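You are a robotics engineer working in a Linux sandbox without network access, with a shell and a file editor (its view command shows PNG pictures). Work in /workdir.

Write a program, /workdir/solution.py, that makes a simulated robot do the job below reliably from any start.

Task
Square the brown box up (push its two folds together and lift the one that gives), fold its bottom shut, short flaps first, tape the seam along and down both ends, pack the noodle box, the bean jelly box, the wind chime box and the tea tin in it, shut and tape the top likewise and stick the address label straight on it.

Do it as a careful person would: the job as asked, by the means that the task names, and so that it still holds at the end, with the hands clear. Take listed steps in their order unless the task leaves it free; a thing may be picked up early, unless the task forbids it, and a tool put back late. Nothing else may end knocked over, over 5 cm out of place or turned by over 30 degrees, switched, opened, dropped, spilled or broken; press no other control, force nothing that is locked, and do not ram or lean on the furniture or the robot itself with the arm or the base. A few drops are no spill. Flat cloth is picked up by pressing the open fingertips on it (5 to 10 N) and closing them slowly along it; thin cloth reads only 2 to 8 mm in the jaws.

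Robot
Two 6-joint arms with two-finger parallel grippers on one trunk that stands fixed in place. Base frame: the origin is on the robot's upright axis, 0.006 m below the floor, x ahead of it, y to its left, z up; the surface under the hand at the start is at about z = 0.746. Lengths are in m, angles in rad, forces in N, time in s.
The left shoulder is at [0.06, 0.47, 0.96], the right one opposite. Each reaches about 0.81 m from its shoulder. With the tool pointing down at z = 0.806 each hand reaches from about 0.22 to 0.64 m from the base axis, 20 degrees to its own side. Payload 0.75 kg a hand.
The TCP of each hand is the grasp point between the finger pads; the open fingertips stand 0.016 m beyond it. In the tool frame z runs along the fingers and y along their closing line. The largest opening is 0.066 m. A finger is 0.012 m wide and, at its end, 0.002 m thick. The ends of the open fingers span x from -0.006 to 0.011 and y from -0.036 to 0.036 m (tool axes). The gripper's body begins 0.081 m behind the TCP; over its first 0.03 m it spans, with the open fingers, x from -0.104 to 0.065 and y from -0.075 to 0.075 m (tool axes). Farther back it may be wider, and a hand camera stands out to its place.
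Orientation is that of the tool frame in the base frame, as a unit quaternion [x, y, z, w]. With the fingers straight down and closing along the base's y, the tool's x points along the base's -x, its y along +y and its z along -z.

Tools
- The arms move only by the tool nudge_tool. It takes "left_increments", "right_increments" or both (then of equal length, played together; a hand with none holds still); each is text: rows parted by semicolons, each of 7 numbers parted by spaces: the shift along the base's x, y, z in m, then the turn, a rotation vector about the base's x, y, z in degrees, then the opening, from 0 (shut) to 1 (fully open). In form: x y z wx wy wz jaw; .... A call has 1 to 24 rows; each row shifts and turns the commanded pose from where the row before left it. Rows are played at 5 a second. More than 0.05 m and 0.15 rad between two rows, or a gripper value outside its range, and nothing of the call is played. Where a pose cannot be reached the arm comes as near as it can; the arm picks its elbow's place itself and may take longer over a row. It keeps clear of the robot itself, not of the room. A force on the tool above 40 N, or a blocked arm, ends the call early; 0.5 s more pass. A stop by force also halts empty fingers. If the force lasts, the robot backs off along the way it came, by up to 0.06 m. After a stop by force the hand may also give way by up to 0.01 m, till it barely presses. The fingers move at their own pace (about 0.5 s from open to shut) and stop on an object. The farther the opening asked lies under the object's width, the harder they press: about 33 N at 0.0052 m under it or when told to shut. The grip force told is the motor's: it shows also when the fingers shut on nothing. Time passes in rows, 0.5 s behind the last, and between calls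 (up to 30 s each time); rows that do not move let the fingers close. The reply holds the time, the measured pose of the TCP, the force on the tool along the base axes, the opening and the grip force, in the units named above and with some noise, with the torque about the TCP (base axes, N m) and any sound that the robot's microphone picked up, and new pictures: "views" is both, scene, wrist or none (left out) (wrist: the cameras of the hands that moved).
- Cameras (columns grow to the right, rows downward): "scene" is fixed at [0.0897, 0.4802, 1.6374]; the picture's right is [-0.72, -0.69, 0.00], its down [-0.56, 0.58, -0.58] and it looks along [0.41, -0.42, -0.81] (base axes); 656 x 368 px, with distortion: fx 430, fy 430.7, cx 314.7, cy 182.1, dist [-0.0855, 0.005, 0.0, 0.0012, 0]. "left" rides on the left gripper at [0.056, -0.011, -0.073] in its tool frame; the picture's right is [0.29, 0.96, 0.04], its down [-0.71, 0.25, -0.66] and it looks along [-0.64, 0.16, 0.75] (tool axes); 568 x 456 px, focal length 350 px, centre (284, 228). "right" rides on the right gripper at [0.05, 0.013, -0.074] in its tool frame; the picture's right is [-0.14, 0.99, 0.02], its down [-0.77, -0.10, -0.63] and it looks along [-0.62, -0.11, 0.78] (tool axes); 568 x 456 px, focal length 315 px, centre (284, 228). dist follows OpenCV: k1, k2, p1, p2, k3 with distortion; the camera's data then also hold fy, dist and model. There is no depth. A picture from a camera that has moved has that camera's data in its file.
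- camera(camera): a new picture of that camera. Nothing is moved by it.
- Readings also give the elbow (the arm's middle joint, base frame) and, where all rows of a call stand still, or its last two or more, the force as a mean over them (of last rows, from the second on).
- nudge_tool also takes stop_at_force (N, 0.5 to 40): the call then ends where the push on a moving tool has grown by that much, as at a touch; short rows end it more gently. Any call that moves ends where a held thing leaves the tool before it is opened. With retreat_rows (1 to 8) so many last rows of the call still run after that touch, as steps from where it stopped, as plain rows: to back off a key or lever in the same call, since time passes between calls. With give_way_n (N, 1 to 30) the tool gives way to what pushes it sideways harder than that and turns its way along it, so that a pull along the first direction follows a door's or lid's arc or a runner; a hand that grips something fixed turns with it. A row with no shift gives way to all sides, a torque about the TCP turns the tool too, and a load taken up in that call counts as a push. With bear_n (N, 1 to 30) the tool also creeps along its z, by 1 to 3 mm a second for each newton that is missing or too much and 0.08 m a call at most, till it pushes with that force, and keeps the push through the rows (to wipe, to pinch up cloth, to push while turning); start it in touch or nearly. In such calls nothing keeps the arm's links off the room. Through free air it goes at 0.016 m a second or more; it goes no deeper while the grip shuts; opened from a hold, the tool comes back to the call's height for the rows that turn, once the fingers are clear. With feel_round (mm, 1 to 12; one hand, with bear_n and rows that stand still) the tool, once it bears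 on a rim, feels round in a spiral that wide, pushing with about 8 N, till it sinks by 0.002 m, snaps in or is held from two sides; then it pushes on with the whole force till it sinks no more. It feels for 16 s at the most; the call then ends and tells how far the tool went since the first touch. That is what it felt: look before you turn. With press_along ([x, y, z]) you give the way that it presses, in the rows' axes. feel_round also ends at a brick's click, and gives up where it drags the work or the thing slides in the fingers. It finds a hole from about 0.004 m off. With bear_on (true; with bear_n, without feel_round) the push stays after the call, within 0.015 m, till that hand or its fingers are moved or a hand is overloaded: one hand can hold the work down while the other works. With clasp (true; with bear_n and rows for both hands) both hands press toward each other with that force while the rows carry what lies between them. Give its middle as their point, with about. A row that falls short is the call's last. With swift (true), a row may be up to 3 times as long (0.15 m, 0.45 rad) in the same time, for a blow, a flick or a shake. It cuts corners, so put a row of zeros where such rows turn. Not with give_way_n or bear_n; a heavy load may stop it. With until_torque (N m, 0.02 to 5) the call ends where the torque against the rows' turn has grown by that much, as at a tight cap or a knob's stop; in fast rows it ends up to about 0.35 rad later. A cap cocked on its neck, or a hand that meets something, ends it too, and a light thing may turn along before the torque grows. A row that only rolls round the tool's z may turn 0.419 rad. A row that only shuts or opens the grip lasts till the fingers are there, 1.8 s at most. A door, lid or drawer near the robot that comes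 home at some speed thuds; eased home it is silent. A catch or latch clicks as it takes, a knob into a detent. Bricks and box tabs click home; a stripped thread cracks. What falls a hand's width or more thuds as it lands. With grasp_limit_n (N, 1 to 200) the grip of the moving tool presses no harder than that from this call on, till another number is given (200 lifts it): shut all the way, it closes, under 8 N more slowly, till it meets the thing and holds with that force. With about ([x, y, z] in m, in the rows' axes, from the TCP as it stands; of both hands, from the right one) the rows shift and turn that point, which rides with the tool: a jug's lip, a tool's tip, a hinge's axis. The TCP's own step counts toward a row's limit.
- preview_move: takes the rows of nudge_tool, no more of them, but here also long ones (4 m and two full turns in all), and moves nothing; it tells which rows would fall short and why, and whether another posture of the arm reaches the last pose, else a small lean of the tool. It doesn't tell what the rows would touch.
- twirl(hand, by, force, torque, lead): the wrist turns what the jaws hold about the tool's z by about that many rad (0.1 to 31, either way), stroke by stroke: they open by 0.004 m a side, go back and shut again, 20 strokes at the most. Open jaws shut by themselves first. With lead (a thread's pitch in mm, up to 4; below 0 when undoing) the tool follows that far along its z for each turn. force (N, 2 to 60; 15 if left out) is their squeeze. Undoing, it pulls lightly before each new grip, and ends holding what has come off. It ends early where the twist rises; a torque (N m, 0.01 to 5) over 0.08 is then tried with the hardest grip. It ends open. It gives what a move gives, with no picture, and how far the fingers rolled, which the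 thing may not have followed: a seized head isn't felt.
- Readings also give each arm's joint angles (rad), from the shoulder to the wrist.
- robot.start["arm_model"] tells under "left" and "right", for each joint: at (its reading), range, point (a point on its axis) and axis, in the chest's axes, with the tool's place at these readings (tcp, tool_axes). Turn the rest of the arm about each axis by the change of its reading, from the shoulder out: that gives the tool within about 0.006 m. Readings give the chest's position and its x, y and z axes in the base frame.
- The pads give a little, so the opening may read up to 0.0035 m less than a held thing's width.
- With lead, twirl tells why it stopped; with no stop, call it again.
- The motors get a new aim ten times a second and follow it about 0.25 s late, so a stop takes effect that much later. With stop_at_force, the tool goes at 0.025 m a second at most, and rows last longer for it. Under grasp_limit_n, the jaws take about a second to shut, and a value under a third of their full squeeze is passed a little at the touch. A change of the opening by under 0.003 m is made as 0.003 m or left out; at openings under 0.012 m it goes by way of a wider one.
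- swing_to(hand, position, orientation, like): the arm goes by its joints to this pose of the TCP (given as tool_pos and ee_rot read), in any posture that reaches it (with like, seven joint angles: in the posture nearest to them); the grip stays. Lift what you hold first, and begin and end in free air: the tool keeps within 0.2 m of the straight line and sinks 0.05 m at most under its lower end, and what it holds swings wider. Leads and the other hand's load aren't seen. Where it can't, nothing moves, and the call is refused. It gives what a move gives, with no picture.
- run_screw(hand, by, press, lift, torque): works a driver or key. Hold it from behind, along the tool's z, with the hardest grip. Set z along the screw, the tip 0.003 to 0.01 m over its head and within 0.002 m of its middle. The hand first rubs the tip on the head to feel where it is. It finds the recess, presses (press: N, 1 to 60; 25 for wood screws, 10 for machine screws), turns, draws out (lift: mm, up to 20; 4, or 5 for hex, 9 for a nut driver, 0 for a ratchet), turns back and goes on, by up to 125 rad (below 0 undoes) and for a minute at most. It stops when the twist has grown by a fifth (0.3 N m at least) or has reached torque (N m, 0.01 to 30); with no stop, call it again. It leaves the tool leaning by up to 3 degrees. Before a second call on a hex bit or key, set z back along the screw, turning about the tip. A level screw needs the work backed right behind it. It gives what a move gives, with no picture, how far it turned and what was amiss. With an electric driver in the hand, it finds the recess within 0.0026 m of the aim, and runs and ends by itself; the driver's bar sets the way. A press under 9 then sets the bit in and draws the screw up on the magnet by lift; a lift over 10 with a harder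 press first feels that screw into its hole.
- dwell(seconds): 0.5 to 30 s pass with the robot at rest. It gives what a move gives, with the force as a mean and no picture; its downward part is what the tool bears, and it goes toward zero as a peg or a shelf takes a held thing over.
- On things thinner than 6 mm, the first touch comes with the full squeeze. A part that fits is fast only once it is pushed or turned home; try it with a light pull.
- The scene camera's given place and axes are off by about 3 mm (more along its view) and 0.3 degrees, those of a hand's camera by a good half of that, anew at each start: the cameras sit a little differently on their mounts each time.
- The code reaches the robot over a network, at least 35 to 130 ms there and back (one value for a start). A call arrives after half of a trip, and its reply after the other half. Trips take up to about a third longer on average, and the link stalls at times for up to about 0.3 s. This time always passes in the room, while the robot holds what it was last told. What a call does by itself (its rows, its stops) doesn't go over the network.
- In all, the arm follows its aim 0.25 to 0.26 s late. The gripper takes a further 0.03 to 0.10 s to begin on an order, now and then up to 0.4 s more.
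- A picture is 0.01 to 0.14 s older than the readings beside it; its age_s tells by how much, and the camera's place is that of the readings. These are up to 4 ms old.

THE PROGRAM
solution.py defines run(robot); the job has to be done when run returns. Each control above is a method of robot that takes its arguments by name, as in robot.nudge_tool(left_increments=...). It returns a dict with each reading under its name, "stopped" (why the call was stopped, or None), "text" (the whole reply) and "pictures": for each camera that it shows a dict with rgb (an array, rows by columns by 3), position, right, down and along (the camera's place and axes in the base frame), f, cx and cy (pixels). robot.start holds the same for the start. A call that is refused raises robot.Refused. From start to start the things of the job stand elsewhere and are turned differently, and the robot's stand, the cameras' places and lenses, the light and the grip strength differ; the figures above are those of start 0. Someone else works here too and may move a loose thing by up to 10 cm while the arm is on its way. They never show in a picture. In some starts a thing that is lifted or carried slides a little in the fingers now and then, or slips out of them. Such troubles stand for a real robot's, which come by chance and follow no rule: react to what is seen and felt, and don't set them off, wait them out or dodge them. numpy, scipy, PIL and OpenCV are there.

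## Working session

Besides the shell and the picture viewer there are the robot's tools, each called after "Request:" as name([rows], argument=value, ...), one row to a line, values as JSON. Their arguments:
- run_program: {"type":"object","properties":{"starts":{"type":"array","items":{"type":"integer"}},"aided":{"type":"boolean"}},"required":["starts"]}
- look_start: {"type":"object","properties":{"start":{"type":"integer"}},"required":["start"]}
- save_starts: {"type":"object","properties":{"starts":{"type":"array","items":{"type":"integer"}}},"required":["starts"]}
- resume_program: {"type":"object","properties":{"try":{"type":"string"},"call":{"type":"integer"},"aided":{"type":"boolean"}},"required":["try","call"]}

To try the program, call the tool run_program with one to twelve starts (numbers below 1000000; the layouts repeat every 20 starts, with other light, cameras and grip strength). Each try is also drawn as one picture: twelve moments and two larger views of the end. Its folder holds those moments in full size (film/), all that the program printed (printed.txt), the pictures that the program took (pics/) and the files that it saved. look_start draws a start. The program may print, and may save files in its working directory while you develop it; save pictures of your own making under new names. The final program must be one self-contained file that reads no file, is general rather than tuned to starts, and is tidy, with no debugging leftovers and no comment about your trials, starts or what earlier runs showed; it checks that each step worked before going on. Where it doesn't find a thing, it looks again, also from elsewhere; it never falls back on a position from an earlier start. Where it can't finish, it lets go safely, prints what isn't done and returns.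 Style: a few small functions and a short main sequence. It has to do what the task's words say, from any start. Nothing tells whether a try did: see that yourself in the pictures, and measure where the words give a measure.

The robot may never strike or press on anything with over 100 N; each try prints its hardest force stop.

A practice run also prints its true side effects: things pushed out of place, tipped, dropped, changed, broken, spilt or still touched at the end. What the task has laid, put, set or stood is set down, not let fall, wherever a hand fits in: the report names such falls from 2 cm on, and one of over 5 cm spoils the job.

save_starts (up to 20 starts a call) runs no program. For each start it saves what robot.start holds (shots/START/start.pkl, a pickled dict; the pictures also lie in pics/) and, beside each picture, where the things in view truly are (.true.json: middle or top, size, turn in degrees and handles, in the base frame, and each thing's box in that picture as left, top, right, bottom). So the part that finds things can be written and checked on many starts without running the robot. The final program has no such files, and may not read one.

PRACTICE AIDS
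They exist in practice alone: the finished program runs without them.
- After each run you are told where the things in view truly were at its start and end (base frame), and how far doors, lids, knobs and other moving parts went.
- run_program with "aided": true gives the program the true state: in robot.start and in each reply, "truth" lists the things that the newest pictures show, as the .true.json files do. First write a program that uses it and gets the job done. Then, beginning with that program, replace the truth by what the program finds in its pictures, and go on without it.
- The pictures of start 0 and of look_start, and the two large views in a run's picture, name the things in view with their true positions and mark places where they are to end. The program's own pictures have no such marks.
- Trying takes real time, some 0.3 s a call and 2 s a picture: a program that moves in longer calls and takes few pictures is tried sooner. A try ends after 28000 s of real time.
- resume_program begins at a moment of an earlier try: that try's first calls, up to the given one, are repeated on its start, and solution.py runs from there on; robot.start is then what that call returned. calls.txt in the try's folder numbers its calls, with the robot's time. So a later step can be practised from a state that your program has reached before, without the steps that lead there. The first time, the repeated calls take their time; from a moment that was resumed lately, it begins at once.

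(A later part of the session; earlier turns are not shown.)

```bash
cd /workdir && cat src/b_arm.py src/c_view.py
```

```text
# ---------------------------------------------------------------- arms

UPPER_ARM, FOREARM, HAND, CRANK = 0.3059, 0.300, 0.200, 0.1965
JOINT_LOW = vec(-1.0, -1.78, 0.06, -3.0, -1.8, -3.0)
JOINT_HIGH = vec(2.0, 1.19, 3.05, 3.0, 2.15, 3.0)
FRICTION = vec(0.0026, 0.009, 0.007, 0.002, 0.004, 0.003)  # how far a joint trails its command
LOAD_FRICTION = vec(0, 0.44, 0, 0, 0, 0)  # and how much more, as a share of its sag
STIFFNESS = vec(110, 230, 700, 85, 140, 16)  # N m / rad
LEVER = vec(0.5, 0.5, 0.4, 0.2, 0.22, 0.12)  # about how far a joint moves the hand, m / rad
PARKED = vec(-0.1, -0.4, 1.8, 0, 1.6, 0)
OPEN = 0.066
TIP = shift(0.003, 0, 0.016)  # midway between the fingertips, in the tool frame

Plan = namedtuple("Plan", "cost q way opening choice")


def tip_at(T, p, z, y):
    """The tool pose with the fingertips at p, the fingers along z and closing along y, all in the frame T."""
    return T @ pointing(p, z, y) @ inv(TIP)


def finger_parts(opening):
    """The corners of the two fingers in the tool frame."""
    sections = [((-0.002, 0.008), (0.0, 0.002), 0.016), ((-0.03, 0.03), (0.005, 0.031), -0.054),
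                ((-0.03, 0.03), (0.0, 0.031), -0.072)]
    return [np.array([(xs[i], side * (opening / 2 + ys[j]), z) for i in (0, 1) for j in (0, 1) for xs, ys, z in ends])
            for side in (-1, 1) for ends in zip(sections, sections[1:])]


PALM = [span(BASE, low, high).corners for low, high in (
    ((-0.02, -0.075, -0.096), (0.02, 0.075, -0.072)), ((-0.035, -0.04, -0.2), (0.035, 0.04, -0.096)),
    ((0.02, -0.03, -0.11), (0.068, 0.03, -0.067)), ((-0.117, -0.027, -0.145), (-0.035, 0.027, -0.092)))]


@lru_cache(maxsize=None)
def hand_skin(opening):
    return np.vstack([skin(part, 0.011) for part in finger_parts(opening)] + [skin(part, 0.016) for part in PALM])


class Arm:
    """Kinematics and state of one arm. Joint angles are the true ones unless named otherwise."""

    def __init__(self, name, start):
        self.name = name
        self.sign = -1.0 if name == "left" else 1.0
        self.shoulder = np.add(start["chest position"], start["arm_model"][name]["point"][1])
        tool = pose(start[name + "_tool_pos"], Rotation.from_quat(start[name + "_ee_rot"]).as_matrix())
        self.camera = inv(tool) @ camera_pose(start["pictures"][name])
        self.mount_error = BASE
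        self.offset = np.zeros(6)  # true joint angles less their readings
        self.opening, self.busy = OPEN, False  # it is busy while it holds the box down
        self.carry()
        self.read(start)
        self.lose_track()

    def read(self, reply):
        self.reading = np.delete(reply[self.name + "_joint angles"], 2)
        self.width, self.squeeze = reply[self.name + "_gripper_width"], reply[self.name + "_grasp_force"]
        self.force = norm(reply[self.name + "_contact_force"])

    def lose_track(self):
        """Guess the commanded pose from the readings, till the next swing sets it anew."""
        self.lost = True
        self.trim = np.zeros(6)  # lasting difference between reading and command
        self.lead = np.zeros(6)  # how far the command runs ahead to overcome friction
        self.wanted = self.reading
        self.command = self.step_to(self.q)

    def carry(self, thing=None):
        """Note what the hand holds, given in the tool frame."""
        self.held, self.cargo, self.weight = (thing, thing.blocks(), thing.kind.weight) if thing else (None, [], 0.0)
        self.cargo_skin = [block.skin for block in self.cargo]

    @property
    def q(self):
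        return self.reading + self.offset

    @property
    def goal(self):
        return self.wanted + self.offset

    @property
    def at(self):
        """Where the tool is."""
        return self.fk(self.q)

    @property
    def aim(self):
        """Where the tool was last sent."""
        return self.fk(self.goal)

    def links(self, q):
        """Elbow, wrist and tool pose."""
        base = rot(Z * self.sign * q[0])
        elbow = self.shoulder + base @ vec(np.sin(q[1] + CRANK), 0, np.cos(q[1] + CRANK)) * UPPER_ARM
        fore = base @ rot(Y * (q[1] + q[2]))
        wrist = elbow + fore[:, 2] * FOREARM
        R = fore @ rot(Z * self.sign * q[3]) @ rot(Y * q[4]) @ rot(Z * self.sign * q[5])
        return elbow, wrist, pose(wrist + R[:, 2] * HAND, R)

    def fk(self, q):
        return self.links(q)[2]

    def postures(self, T):
        """All joint angles that put the tool at T."""
        w = T[:3, 3] - T[:3, 2] * HAND - self.shoulder
        d = norm(w)
        if not 0.19 < d < UPPER_ARM + FOREARM - 0.006:
            return []
        yaw, lean = np.arctan2(w[1], w[0]), np.arctan2(np.hypot(w[0], w[1]), w[2])
        upper = lean - np.arccos((UPPER_ARM ** 2 + d * d - FOREARM ** 2) / (2 * UPPER_ARM * d)) - CRANK
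        fore = lean + np.arccos((FOREARM ** 2 + d * d - UPPER_ARM ** 2) / (2 * FOREARM * d))
        M = (rot(Z * yaw) @ rot(Y * fore)).T @ T[:3, :3]
        both = [vec(self.sign * yaw, upper, fore - upper, self.sign * np.arctan2(k * M[1, 2], k * M[0, 2]),
                    k * np.arccos(np.clip(M[2, 2], -1, 1)), self.sign * np.arctan2(k * M[2, 1], -k * M[2, 0]))
                for k in (1, -1)]
        return [q for q in both if np.all((JOINT_LOW < q - self.offset) & (q - self.offset < JOINT_HIGH))]

    def ik(self, T, near):
        found = self.postures(T)
        if not found:
            raise Trouble(f"the {self.name} hand cannot reach {T[:3, 3].round(3)}")
        return min(found, key=lambda q: np.abs(q - near).sum())

    def strain(self, q):
        """How awkward a posture is: stretched, near a straight wrist, near a stop or with the elbow out. 1 is the most to use."""
        stretch = norm(self.links(q)[1] - self.shoulder) + 0.009 * self.weight
        to_stop = np.minimum(q - self.offset - JOINT_LOW, JOINT_HIGH - q + self.offset).min()
        elbow_out = -np.sin(q[1]) * np.sin(q[0]) * (self.sign < 0)
        return max((stretch - 0.5) / 0.075, (0.45 - abs(q[4] - self.offset[4])) / 0.25, (0.3 - to_stop) / 0.27, elbow_out / 0.2,
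                   -q[1] / 0.7, 0)

    def give(self, q, force, point):
        """How far the joints give under a force at a point of the tool frame."""
        elbow, wrist, T = self.links(q)
        across = rot(Z * self.sign * q[0]) @ Y
        axes = [Z * self.sign, across, across, unit(wrist - elbow) * self.sign,
                T[:3, :3] @ rot(-Z * self.sign * q[5]) @ Y, T[:3, 2] * self.sign]
        levers = apply(T, point) - [self.shoulder, self.shoulder, elbow, wrist, wrist, wrist]
        return np.sum(np.cross(levers, force) * axes, axis=1) / STIFFNESS

    def pressing(self, T, force, point=TIP[:3, 3]):
        """The pose to aim at so that the tool, held up at T, presses with that force, or as hard as the force limit allows."""
        outward = abs(force @ unit(T[:3, 3] - self.shoulder))  # this way the joints' friction counts toward the limit
        force = force / max((norm(force) + 0.7 * outward) / 33, 1)
        return next((self.fk(q + self.give(q, force, point)) for q in self.postures(T)), T)

    def sag(self, q):
        """How far the joints give under the weight of the arm and its cargo."""
        elbow, wrist, T = self.links(q)
        out = rot(Z * self.sign * q[0]) @ X
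        hand, fore = T[:3, 3] - wrist, unit(wrist - elbow)
        pitch_axis = T[:3, :3] @ rot(-Z * self.sign * q[5]) @ Y
        a, b, c = (elbow - self.shoulder) @ out, (wrist - elbow) @ out, hand @ out
        own = vec(0, 0.065 * a + 0.012 * b + 0.016 * c + 0.0065, 0.008 * (b + c) + 0.0036,
                  -0.04 * self.sign * np.cross(fore, hand)[2], -0.017 * np.cross(pitch_axis, hand)[2], 0)
        return own + (self.give(q, -self.weight * Z, self.cargo[0].T[:3, 3]) if self.weight else 0)

    def step_to(self, q):
        """Make q the goal and return the command that brings the arm there."""
        sag = self.sag(q)
        friction = FRICTION + LOAD_FRICTION * sag
        self.lead = np.clip(self.lead + 4 * (q - self.goal), -friction, friction)
        self.wanted = q - self.offset
        return self.fk(self.wanted + self.lead - sag - self.trim)

    def hand_points(self, T, opening):
        """Points on the hand and its cargo."""
        return apply(T, np.vstack([hand_skin(round(opening, 3))] + self.cargo_skin))

    def limbs(self, q):
        """Upper arm and forearm as blocks."""
        elbow, wrist, _ = self.links(q)
        across = rot(Z * self.sign * q[0]) @ Y
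        return [Block(pointing((a + b) / 2, b - a, across), vec(thick, 0.09, 0.35))
                for a, b, thick in ((self.shoulder, elbow, 0.13), (elbow, wrist, 0.07))]

    def blocks(self, q):
        """The whole arm as an obstacle."""
        T = self.fk(q)
        hand = [span(T, part.min(0), part.max(0)) for part in finger_parts(self.opening) + PALM]
        return hand + self.limbs(q) + [block.moved(T) for block in self.cargo]

    def choose(self, way_of, blocks, touched=(), breaks=(), **ranges):
        """The best of the ways way_of(**choice), for all choices from the ranges; early values are preferred.

        A way is a list of tool poses, with free travel at its breaks; one of the ranges is the opening. Only the ends of the fingers may come
        near the touched blocks. A cost over 1 tells that the way is too tight or too far off.
        """
        best = Plan(np.inf, None, [self.aim], self.opening, None)
        for ranks in sorted(itertools.product(*(range(len(values)) for values in ranges.values())), key=sum):
            if 0.02 * sum(ranks) > best.cost:
                break
            choice = {name: values[k] for (name, values), k in zip(ranges.items(), ranks)}
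            way, points = way_of(**choice), hand_skin(round(choice["opening"], 3))
            parts = np.split(np.array(way), breaks)
            efforts = [self.effort(part) for part in parts]
            cost, q = max(effort for effort, _ in efforts) + 0.02 * sum(ranks), efforts[0][1]
            tight = 0.0
            for T in itertools.chain.from_iterable(map(densely, parts)):
                if cost + tight >= best.cost:
                    break
                room = min(clearance(self.hand_points(T, choice["opening"]), blocks),
                           clearance(apply(T, points[points[:, 2] < -0.03]), touched))
                tight = max(tight, max(1.2 - room / 0.012, 0) ** 2)
            if cost + tight < best.cost:
                best = Plan(cost + tight, q, way, choice["opening"], choice)
        return best

    def follow(self, way, q):
        """The postures along a way that is begun in the posture q."""
        return list(itertools.accumulate(way[1:], lambda near, T: self.ik(T, near), initial=q))

    def effort(self, way):
        """How hard it is on the arm to follow a way, and the posture to begin it in."""
        options = [(np.inf, None)]
        for q in self.postures(way[0]):
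            try:
                path = self.follow(way, q)
            except Trouble:
                continue
            flips = any(np.abs(b - a)[3:].max() > 1.2 + 1.5 * apart(A, B)[1]
                        for a, b, A, B in zip(path, path[1:], way, way[1:]))
            if not flips:
                options.append((0.7 * max(map(self.strain, path)) ** 3 + 0.08 * norm((q - self.goal) * LEVER), q))
        return min(options, key=lambda option: option[0])

    def exits(self, q):
        """Postures by which the hand may get from q out into free air."""
        T = self.fk(q)
        out = unit((T[:3, 3] - self.shoulder) * (1, 1, 0))
        steps = [up * (Z - out * up) + aside * np.cross(Z, out) - back * T[:3, 2]
                 for back, aside, up in itertools.product((0, 0.05), (0, 0.05, -0.05), (0, 0.06, 0.14, 0.24))]
        near = [self.ik(shift(step) @ T, q) for step in steps[1:] if self.postures(shift(step) @ T)]
        high = [vec(pan, *lift, *q[3:]) for pan in (q[0], 0.15, 0.5) for lift in ((-0.1, 1.6), (-0.1, 1.2))]
        return [k for k in near + high if self.strain(k) <= max(1, self.strain(q))]

    def route(self, q, blocks, tight=False):
        """The shortest chain of joint moves from the present goal to q that keeps clear of the blocks.

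        Near its ends it may come as near to each block as it is there, and a tight route as near to all as to the nearest.
        """
        def room(k):
            forearm = self.limbs(k)[1].corners
            gaps = np.minimum(clearances(self.hand_points(self.fk(k), max(self.opening, self.width)), blocks),
                              clearances(np.vstack(np.linspace(forearm[::2], forearm[1::2], 8)), blocks) + 0.01)
            return gaps.min(initial=1) if tight else gaps

        def free(k):
            first, last = (gaps - 0.003 + 0.06 * norm((k - end) * LEVER) for end, gaps in ends)
            return np.all(room(k) > np.minimum(first, last).clip(max=0.02))

        @lru_cache(maxsize=None)
        def barred(a, b):
            between = np.linspace(nodes[a], nodes[b], int(lengths[a, b] / 0.014) + 2)
            return not all(map(free, np.random.default_rng(0).permutation(between)))

        ends = [(k, room(k)) for k in (self.goal, q)]
        nodes = np.array([self.goal, q, *filter(free, self.exits(self.goal) + self.exits(q))])
        lengths = np.linalg.norm((nodes - nodes[:, None]) * LEVER, axis=2) + 0.01
        while (onward := dijkstra(lengths, indices=1, return_predecessors=True)[1])[0] >= 0:
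            chain = [0]
            while chain[-1] != 1 and not barred(chain[-1], onward[chain[-1]]):
                chain.append(onward[chain[-1]])
            if chain[-1] == 1:
                return nodes[chain]
            lengths[onward[chain[-1]], chain[-1]] = np.inf
        if tight:
            raise Trouble(f"there is no clear way for the {self.name} arm")
        return self.route(q, blocks, tight=True)


def row_text(A, B, opening):
    return " ".join(f"{v:.6f}" for v in (*(B - A)[:3, 3], *np.degrees(rotvec(B @ inv(A))), min(opening / OPEN, 1)))


class Motion:
    """Moves both arms."""

    def __init__(self, robot):
        self.robot, self.heard = robot, []
        self.left, self.right = self.arms = Arm("left", robot.start), Arm("right", robot.start)

    def other(self, arm):
        return self.right if arm is self.left else self.left

    def call(self, control, arms=(), **arguments):
        """Use one of the robot's controls, which moves the given arms."""
        try:
            reply = getattr(self.robot, control)(**arguments)
        except self.robot.Refused as refusal:
            raise Trouble(f"the robot refused a move: {refusal}")
        for arm in self.arms:
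            arm.read(reply)
        self.heard += re.findall(r"\w+", "".join(re.findall(r"heard:(.*)", reply["text"])))
        if reply["stopped"] or "out of reach" in reply["text"] and "grasp_limit_n" not in arguments:
            for arm in self.arms if reply["stopped"] else arms:
                arm.lose_track()
            kind = Missed if "left the tool" in reply["text"] else OutOfReach if "out of reach" in reply["text"] else Blocked
< truncated lines 300-336 >
...    parts = max(int(max(apart(*leg) / (speed / 5, min(speed * 1.4, 0.13)))) + 1 for leg in legs.values())
            for (arm, leg), k in itertools.product(legs.items(), range(parts)):
                paths[arm].append(arm.ik(blend(*leg, (k + 1) / parts), paths[arm][-1]))
                if np.abs(paths[arm][-1] - paths[arm][-2]).max() > 0.7:
                    raise Trouble(f"the {arm.name} wrist would flip")
        self.play({arm: path[1:] for arm, path in paths.items()})

    def go(self, arm, *way, speed=0.1):
        self.move({arm: way}, speed)

    def travel(self, arm, q, blocks):
        """Go to the posture q by a clear route."""
        blocks = blocks + self.other(arm).blocks(self.other(arm).q)
        arm.trim = arm.trim / 2
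        for last_try in (False, False, True):
            chain = arm.route(q, blocks)
            pace = np.maximum(LEVER / (0.025 if arm.cargo else 0.045), 1 / 0.16)
            path = [k for a, b in zip(chain, chain[1:]) for k in np.linspace(a, b, int(norm((b - a) * pace)) + 2)][1:]
            try:
                return self.play({arm: path})
            except Blocked:
                reached = np.argmin([norm((k - arm.q) * LEVER) for k in path])
                self.swing(arm, path[max(reached - 2, 0)])
                raise
            except OutOfReach:
                if last_try:
                    raise

    def settle(self, *arms):
        """In free air, take out what is left between goal and reading."""
        for _ in range(3):
            off = [arm for arm in arms if max(apart(arm.at, arm.aim) / (0.0025, 0.02)) > 1]
            if not off:
                return
            for arm in off:
                error = arm.q - arm.goal
                arm.trim = np.clip(arm.trim + 0.6 * error, -0.04, 0.04)
                arm.lead = arm.lead - 4 * error
            self.play({arm: [arm.goal] for arm in off})

    def grip(self, arms, opening, force=200):
        for arm in arms:
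            arm.opening = opening
        self.play({arm: [arm.goal] * 2 for arm in arms}, grasp_limit_n=force)


# ---------------------------------------------------------------- pictures

MAP_CELL = 0.004
MAP = np.stack(np.meshgrid(np.arange(0.1, 0.9, MAP_CELL), np.arange(-0.75, 0.75, MAP_CELL), [0]), -1)[:, :, 0]


def camera_pose(picture):
    axes = np.column_stack([picture["right"], picture["down"], picture["along"]])
    return pose(picture["position"], Rotation.from_matrix(axes).as_matrix())


def ramp(values, zero, one):
    return np.clip((values - zero) / (one - zero), 0, 1)


def sample(image, pixels):
    """The image's values at a grid of pixels, NaN outside it."""
    grid = np.clip(pixels, -9, 9999).astype(np.float32)
    return cv2.remap(np.float32(image), grid[..., 0], grid[..., 1], cv2.INTER_LINEAR, borderValue=(np.nan,) * 3)


class View:
    """A picture with its camera and with the arms' readings at that moment."""

    def __init__(self, picture, arms, arm=None):
        self.raw = np.asarray(picture["rgb"])
        self.f = vec(picture["f"], picture.get("fy", picture["f"]))
        self.c = vec(picture["cx"], picture["cy"]) - 0.5
        self.dist = np.array(picture.get("dist", np.zeros(5)), float)
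        self.told, self.arm = camera_pose(picture), arm
        self.states = {other: (other.reading, other.width, other.cargo) for other in arms}
        self.white = np.ones(3)
        self.correct(BASE)

    def correct(self, scene_error):
        """Put the camera where it truly is."""
        if self.arm:
            reading = self.states[self.arm][0]
            self.T = self.arm.fk(reading + self.arm.offset) @ inv(self.arm.fk(reading)) @ self.told @ self.arm.mount_error
        else:
            self.T = self.told @ scene_error

    def project(self, points):
        v = (points - self.T[:3, 3]) @ self.T[:3, :3]
        depth = np.maximum(v[..., 2], 1e-3)
        x, y = v[..., 0] / depth, v[..., 1] / depth
        k1, k2, p1, p2, k3 = self.dist
        r2 = np.minimum(x * x + y * y, 2.0)
        gain = 1 + r2 * (k1 + r2 * (k2 + r2 * k3))
        return np.stack([x * gain + 2 * p1 * x * y + p2 * (r2 + 2 * x * x),
                         y * gain + p1 * (r2 + 2 * y * y) + 2 * p2 * x * y], -1) * self.f + self.c

    def cover(self, bodies):
        """The pixels that convex bodies, each given by its corners, take up."""
        mask = np.zeros(self.raw.shape[:2], np.uint8)
        for corners in bodies:
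            if apply(inv(self.T), corners)[:, 2].min() > -0.02:
                hull = cv2.convexHull(np.int32(np.clip(self.project(corners), -3e4, 3e4) * 8))
                cv2.fillConvexPoly(mask, hull, 1, shift=3)
        return mask

    def hidden(self, blocks=(), cargo=True):
        """The pixels that show the robot or one of the blocks."""
        bodies = [block.corners for block in blocks]
        for arm, (reading, width, held) in self.states.items():
            q = reading + arm.offset
            parts = finger_parts(width) + PALM * (arm is not self.arm) + [block.corners for block in held] * cargo
            bodies += [apply(arm.fk(q), part) for part in parts]
            bodies += [limb.corners for limb in arm.limbs(q) if arm is not self.arm]
        return cv2.dilate(self.cover(bodies), np.ones((7, 7) if self.arm else (3, 3))) > 0

    def table_grey(self, height):
        """Colours of the grey pixels in the middle of the table, each scaled to a mean of 1."""
        grid = MAP[70:290:2, 50:140:2] + height * Z
        colours = sample(np.where(self.hidden()[..., None], np.nan, self.raw), self.project(grid)).reshape(-1, 3)
        high, low = colours.max(1), colours.min(1)
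        colours = colours[(high < 248) & (low > 55) & (high < 1.45 * low)]
        return colours / colours.mean(1, keepdims=True)

    @cached_property
    def rgb(self):
        return np.float32(np.minimum(self.raw / self.white, 255 / self.white.max()))

    @cached_property
    def tint(self):
        """Hue (0 red, 60 yellow, 120 green, 240 blue) and strength of each pixel's colour."""
        r, g, b = cv2.split(np.log(cv2.GaussianBlur(self.rgb, (0, 0), 0.7) + 12))
        return cv2.cartToPolar(r - (g + b) / 2, (g - b) * 0.866, angleInDegrees=True)[::-1]

    @cached_property
    def lightness(self):
        """Each pixel's brightness against that of the picture's light parts."""
        grey = self.rgb.max(2)
        return grey / np.percentile(grey, 88)


def tinted(hue, spread, weakest, strongest=9.0):
    """A colour: a function that tells for each pixel of a view how like it is, from 0 to 1."""
    def likeness(view):
        hues, strength = view.tint
        return (ramp(np.abs(wrap(hues - hue)), spread + 8, spread) * ramp(strength, 0.55 * weakest, weakest)
                * ramp(strength, 1.25 * strongest, strongest))
    return likeness


def dark(view):
    return ramp(view.lightness, 0.72, 0.58) * ramp(view.tint[1], 0.42, 0.3)


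def not_dark(view):
    return 1 - dark(view)


def white(view):
    return ramp(view.lightness, 0.72, 0.86) * ramp(view.tint[1], 0.2, 0.12)


def printed(view):
    """Dark strokes on a light ground."""
    ground = cv2.morphologyEx(view.lightness, cv2.MORPH_CLOSE, np.ones((17, 17)))
    ink = ramp(view.lightness / ground, 0.8, 0.55) * ramp(ground, 0.7, 0.85) * ramp(view.tint[1], 0.25, 0.15)
    return ramp(cv2.blur(ink, (7, 7)), 0, 0.4)


def either(*colours):
    return lambda view: np.max([colour(view) for colour in colours], axis=0)


def both(*colours):
    return lambda view: np.min([colour(view) for colour in colours], axis=0)


def filled(colour):
    """The colour's patches together with what is printed on them."""
    def likeness(view):
        patches = cv2.morphologyEx(np.uint8(colour(view) > 0.5), cv2.MORPH_CLOSE, np.ones((3, 3)))
        result = np.zeros(patches.shape, np.float32)
        for contour in cv2.findContours(patches, cv2.RETR_EXTERNAL, cv2.CHAIN_APPROX_SIMPLE)[0]:
            hull, (x, y, w, h) = cv2.convexHull(contour), cv2.boundingRect(contour)
            if patches[y:y + h, x:x + w].sum() > 0.22 * cv2.contourArea(hull):
                cv2.fillConvexPoly(result, hull, 1)
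        return result
    return likeness


def from_above(views, colour, hidden, height):
    """How much of the colour each view shows in each cell of the map, taken at that height; NaN where it is not seen."""
    return np.array([sample(np.where(mask, np.nan, colour(view)), view.project(MAP + height * Z))
                     for view, mask in zip(views, hidden)])


def search(views, marks, hidden, yaws, allowed=1):
    """The few places (x, y and yaw) where a thing is most likely to lie.

    The marks are (block, colour) pairs of the thing at the origin. Each should show its colour, and its surroundings not.
    """
    maps = []
    for block, colour in marks:
        seen = from_above(views, colour, hidden, block.T[2, 3])
        maps.append(np.float32((np.nansum(seen, 0) + 0.05) / (np.isfinite(seen).sum(0) + 0.3)) ** 2)
    peaks = []
    for yaw in yaws:
        score = allowed
        for (block, _), likeness in zip(marks, maps):
            outline = apply(turn(Z, yaw), block.corners)[:, :2] / MAP_CELL
            half = int(np.abs(outline).max()) + 8
            inside = np.zeros((2 * half + 1,) * 2, np.float32)
            cv2.fillConvexPoly(inside, cv2.convexHull(np.int32((outline + half) * 8)), 1, shift=3)
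            around = cv2.dilate(inside, np.ones((15, 15))) - cv2.dilate(inside, np.ones((7, 7)))
            contrast = cv2.filter2D(likeness, -1, inside / inside.sum() - 1.7 * around / around.sum())
            score = score * (np.maximum(contrast, 0) + 0.02)
        cell = np.unravel_index(score.argmax(), score.shape)
        peaks.append(vec(score[cell], *MAP[cell][:2], yaw))
    places = []
    for peak in sorted(peaks, key=lambda peak: -peak[0]):
        if all(np.abs((peak[1:] - place) / (0.03, 0.03, 14)).max() > 1 for place in places):
            places.append(peak[1:])
    return places[:5]


def outline_points(view, bodies, hidden, merged):
    """Points on the visible outline of convex bodies, as weights on their corners, and the outward directions there."""
    pixels = view.project(np.vstack(bodies))
    count = len(pixels)
    weights, normals, first = [np.zeros((0, count))], [np.zeros((0, 2))], 0
    for corners in bodies:
        hull = first + cv2.convexHull(np.float32(pixels[first:first + len(corners)]), returnPoints=False)[:, 0]
        first += len(corners)
        for i, j in zip(hull, np.roll(hull, -1)):
            edge = pixels[j] - pixels[i]
            if 1.5 < norm(edge) < 3000:
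                t = np.linspace(0, 1, 2 * int(norm(edge) / 7) + 3)[1::2]
                weights.append(np.zeros((len(t), count)))
                weights[-1][:, i], weights[-1][:, j] = 1 - t, t
                normals.append(np.tile(unit((edge[1], -edge[0])), (len(t), 1)))
    weights, normals = np.vstack(weights), np.vstack(normals)
    if len(weights):
        at = view.project(weights @ np.vstack(bodies))[None]
        keep = (sample(hidden, at)[0] == 0) & (sample(view.cover(bodies * merged), at + 2.5 * normals)[0] < 0.3)
        weights, normals = weights[keep], normals[keep]
    return weights, normals


def find_edges(view, likeness, pixels, normals, reach, merged):
    """How far out along each normal the colour ends; NaN where it is not seen to end."""
    steps = np.arange(-reach - 5.0, reach + 6.0)
    lines = pixels[:, None] + normals[:, None] * steps[:, None]
    beside = normals[:, None, ::-1] * (1.5, -1.5)
    like = sample(likeness, lines)
    rgb = np.mean([sample(view.rgb, lines + k * beside) for k in (-1, 0, 1)], axis=0)
    middle = np.arange(5, len(steps) - 5)
    inside, outside = (np.max([like[:, middle + side * k] for k in ks], axis=0) for side, ks in ((-1, (2, 3)), (1, (3,))))
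    slope = np.nan_to_num(np.linalg.norm(np.gradient(rgb, axis=1), axis=2))
    sharp = np.sqrt(slope[:, middle] / (slope[:, middle] + 12))
    score = np.nan_to_num(inside - merged * outside) * sharp * (1 - 0.15 * np.abs(steps[middle]) / reach)
    score *= (slope[:, middle] >= slope[:, middle - 1]) & (slope[:, middle] >= slope[:, middle + 1])
    rows, best = np.arange(len(pixels)), middle[score.argmax(1)]
    before, peak, after = (slope[rows, best + k] for k in (-1, 0, 1))
    fraction = np.clip((before - after) / (2 * (before + after - 2 * peak) - 1e-6), -0.5, 0.5)
    return np.where(score.max(1) > 0.22, steps[best] + fraction, np.nan)


def rough_fit(views, blocks_of, limits, colour, hidden):
    """The values, within the limits to either side, at which blocks_of(values) covers most of the colour and least else."""
    def misfit(values):
        bodies = [block.corners for block in blocks_of(values)]
        return sum(loss[view.cover(bodies) > 0].sum() for view, loss in zip(views, losses))

    losses = [(0.5 - colour(view)) * ~mask * (1 if view.arm else 3) for view, mask in zip(views, hidden)]
    return differential_evolution(misfit, list(zip(-limits, limits)), maxiter=30, popsize=4, polish=False, seed=0).x


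Fit = namedtuple("Fit", "values share")


def best_fit(fits):
    return max(fits, key=lambda result: result.share)


def fit(views, blocks_of, guess, doubt, colour, hidden, reaches=(16, 10, 5, 3, 2), merged=True):
    """Adjust the values until the outline of blocks_of(values) lies on the colour's edges in the views.

    doubt tells how far off each guess may be. Unless they are merged, each block has an outline of its own.
    The result also tells what share of the outline agrees with the views.
    """
    likeness = [np.where(mask, np.nan, colour(view)) for view, mask in zip(views, hidden)]

    def bodies_at(change):
        return [block.corners for block in blocks_of(guess + change * doubt)]

    def misses(change):
        corners = np.vstack(bodies_at(change))
        return [np.sum((view.project(weights @ corners) - edge) * normals, axis=1) for view, weights, normals, edge in marks]

    def residuals(change):
        miss = np.nan_to_num(np.concatenate(misses(change))) / scale
        return np.r_[np.sign(miss) * np.sqrt(np.log1p(miss ** 2)) * 0.5, change]

    change = np.zeros(len(guess))
    for reach in reaches:
        bodies, marks, scale = bodies_at(change), [], max(reach / 4, 0.7)
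        for view, like, mask in zip(views, likeness, hidden):
            weights, normals = outline_points(view, bodies, mask, merged)
            edge = view.project(weights @ np.vstack(bodies))
            if len(edge):
                edge += normals * find_edges(view, like, edge, normals, reach if view.arm else reach // 3 + 2, merged)[:, None]
            marks.append((view, weights, normals, edge))
        change = least_squares(residuals, change, max_nfev=6, ftol=1e-3).x
    agreed = np.abs(np.concatenate(misses(change))) < 2
    return Fit(guess + change * doubt, agreed.sum() / (len(agreed) + 10))
```

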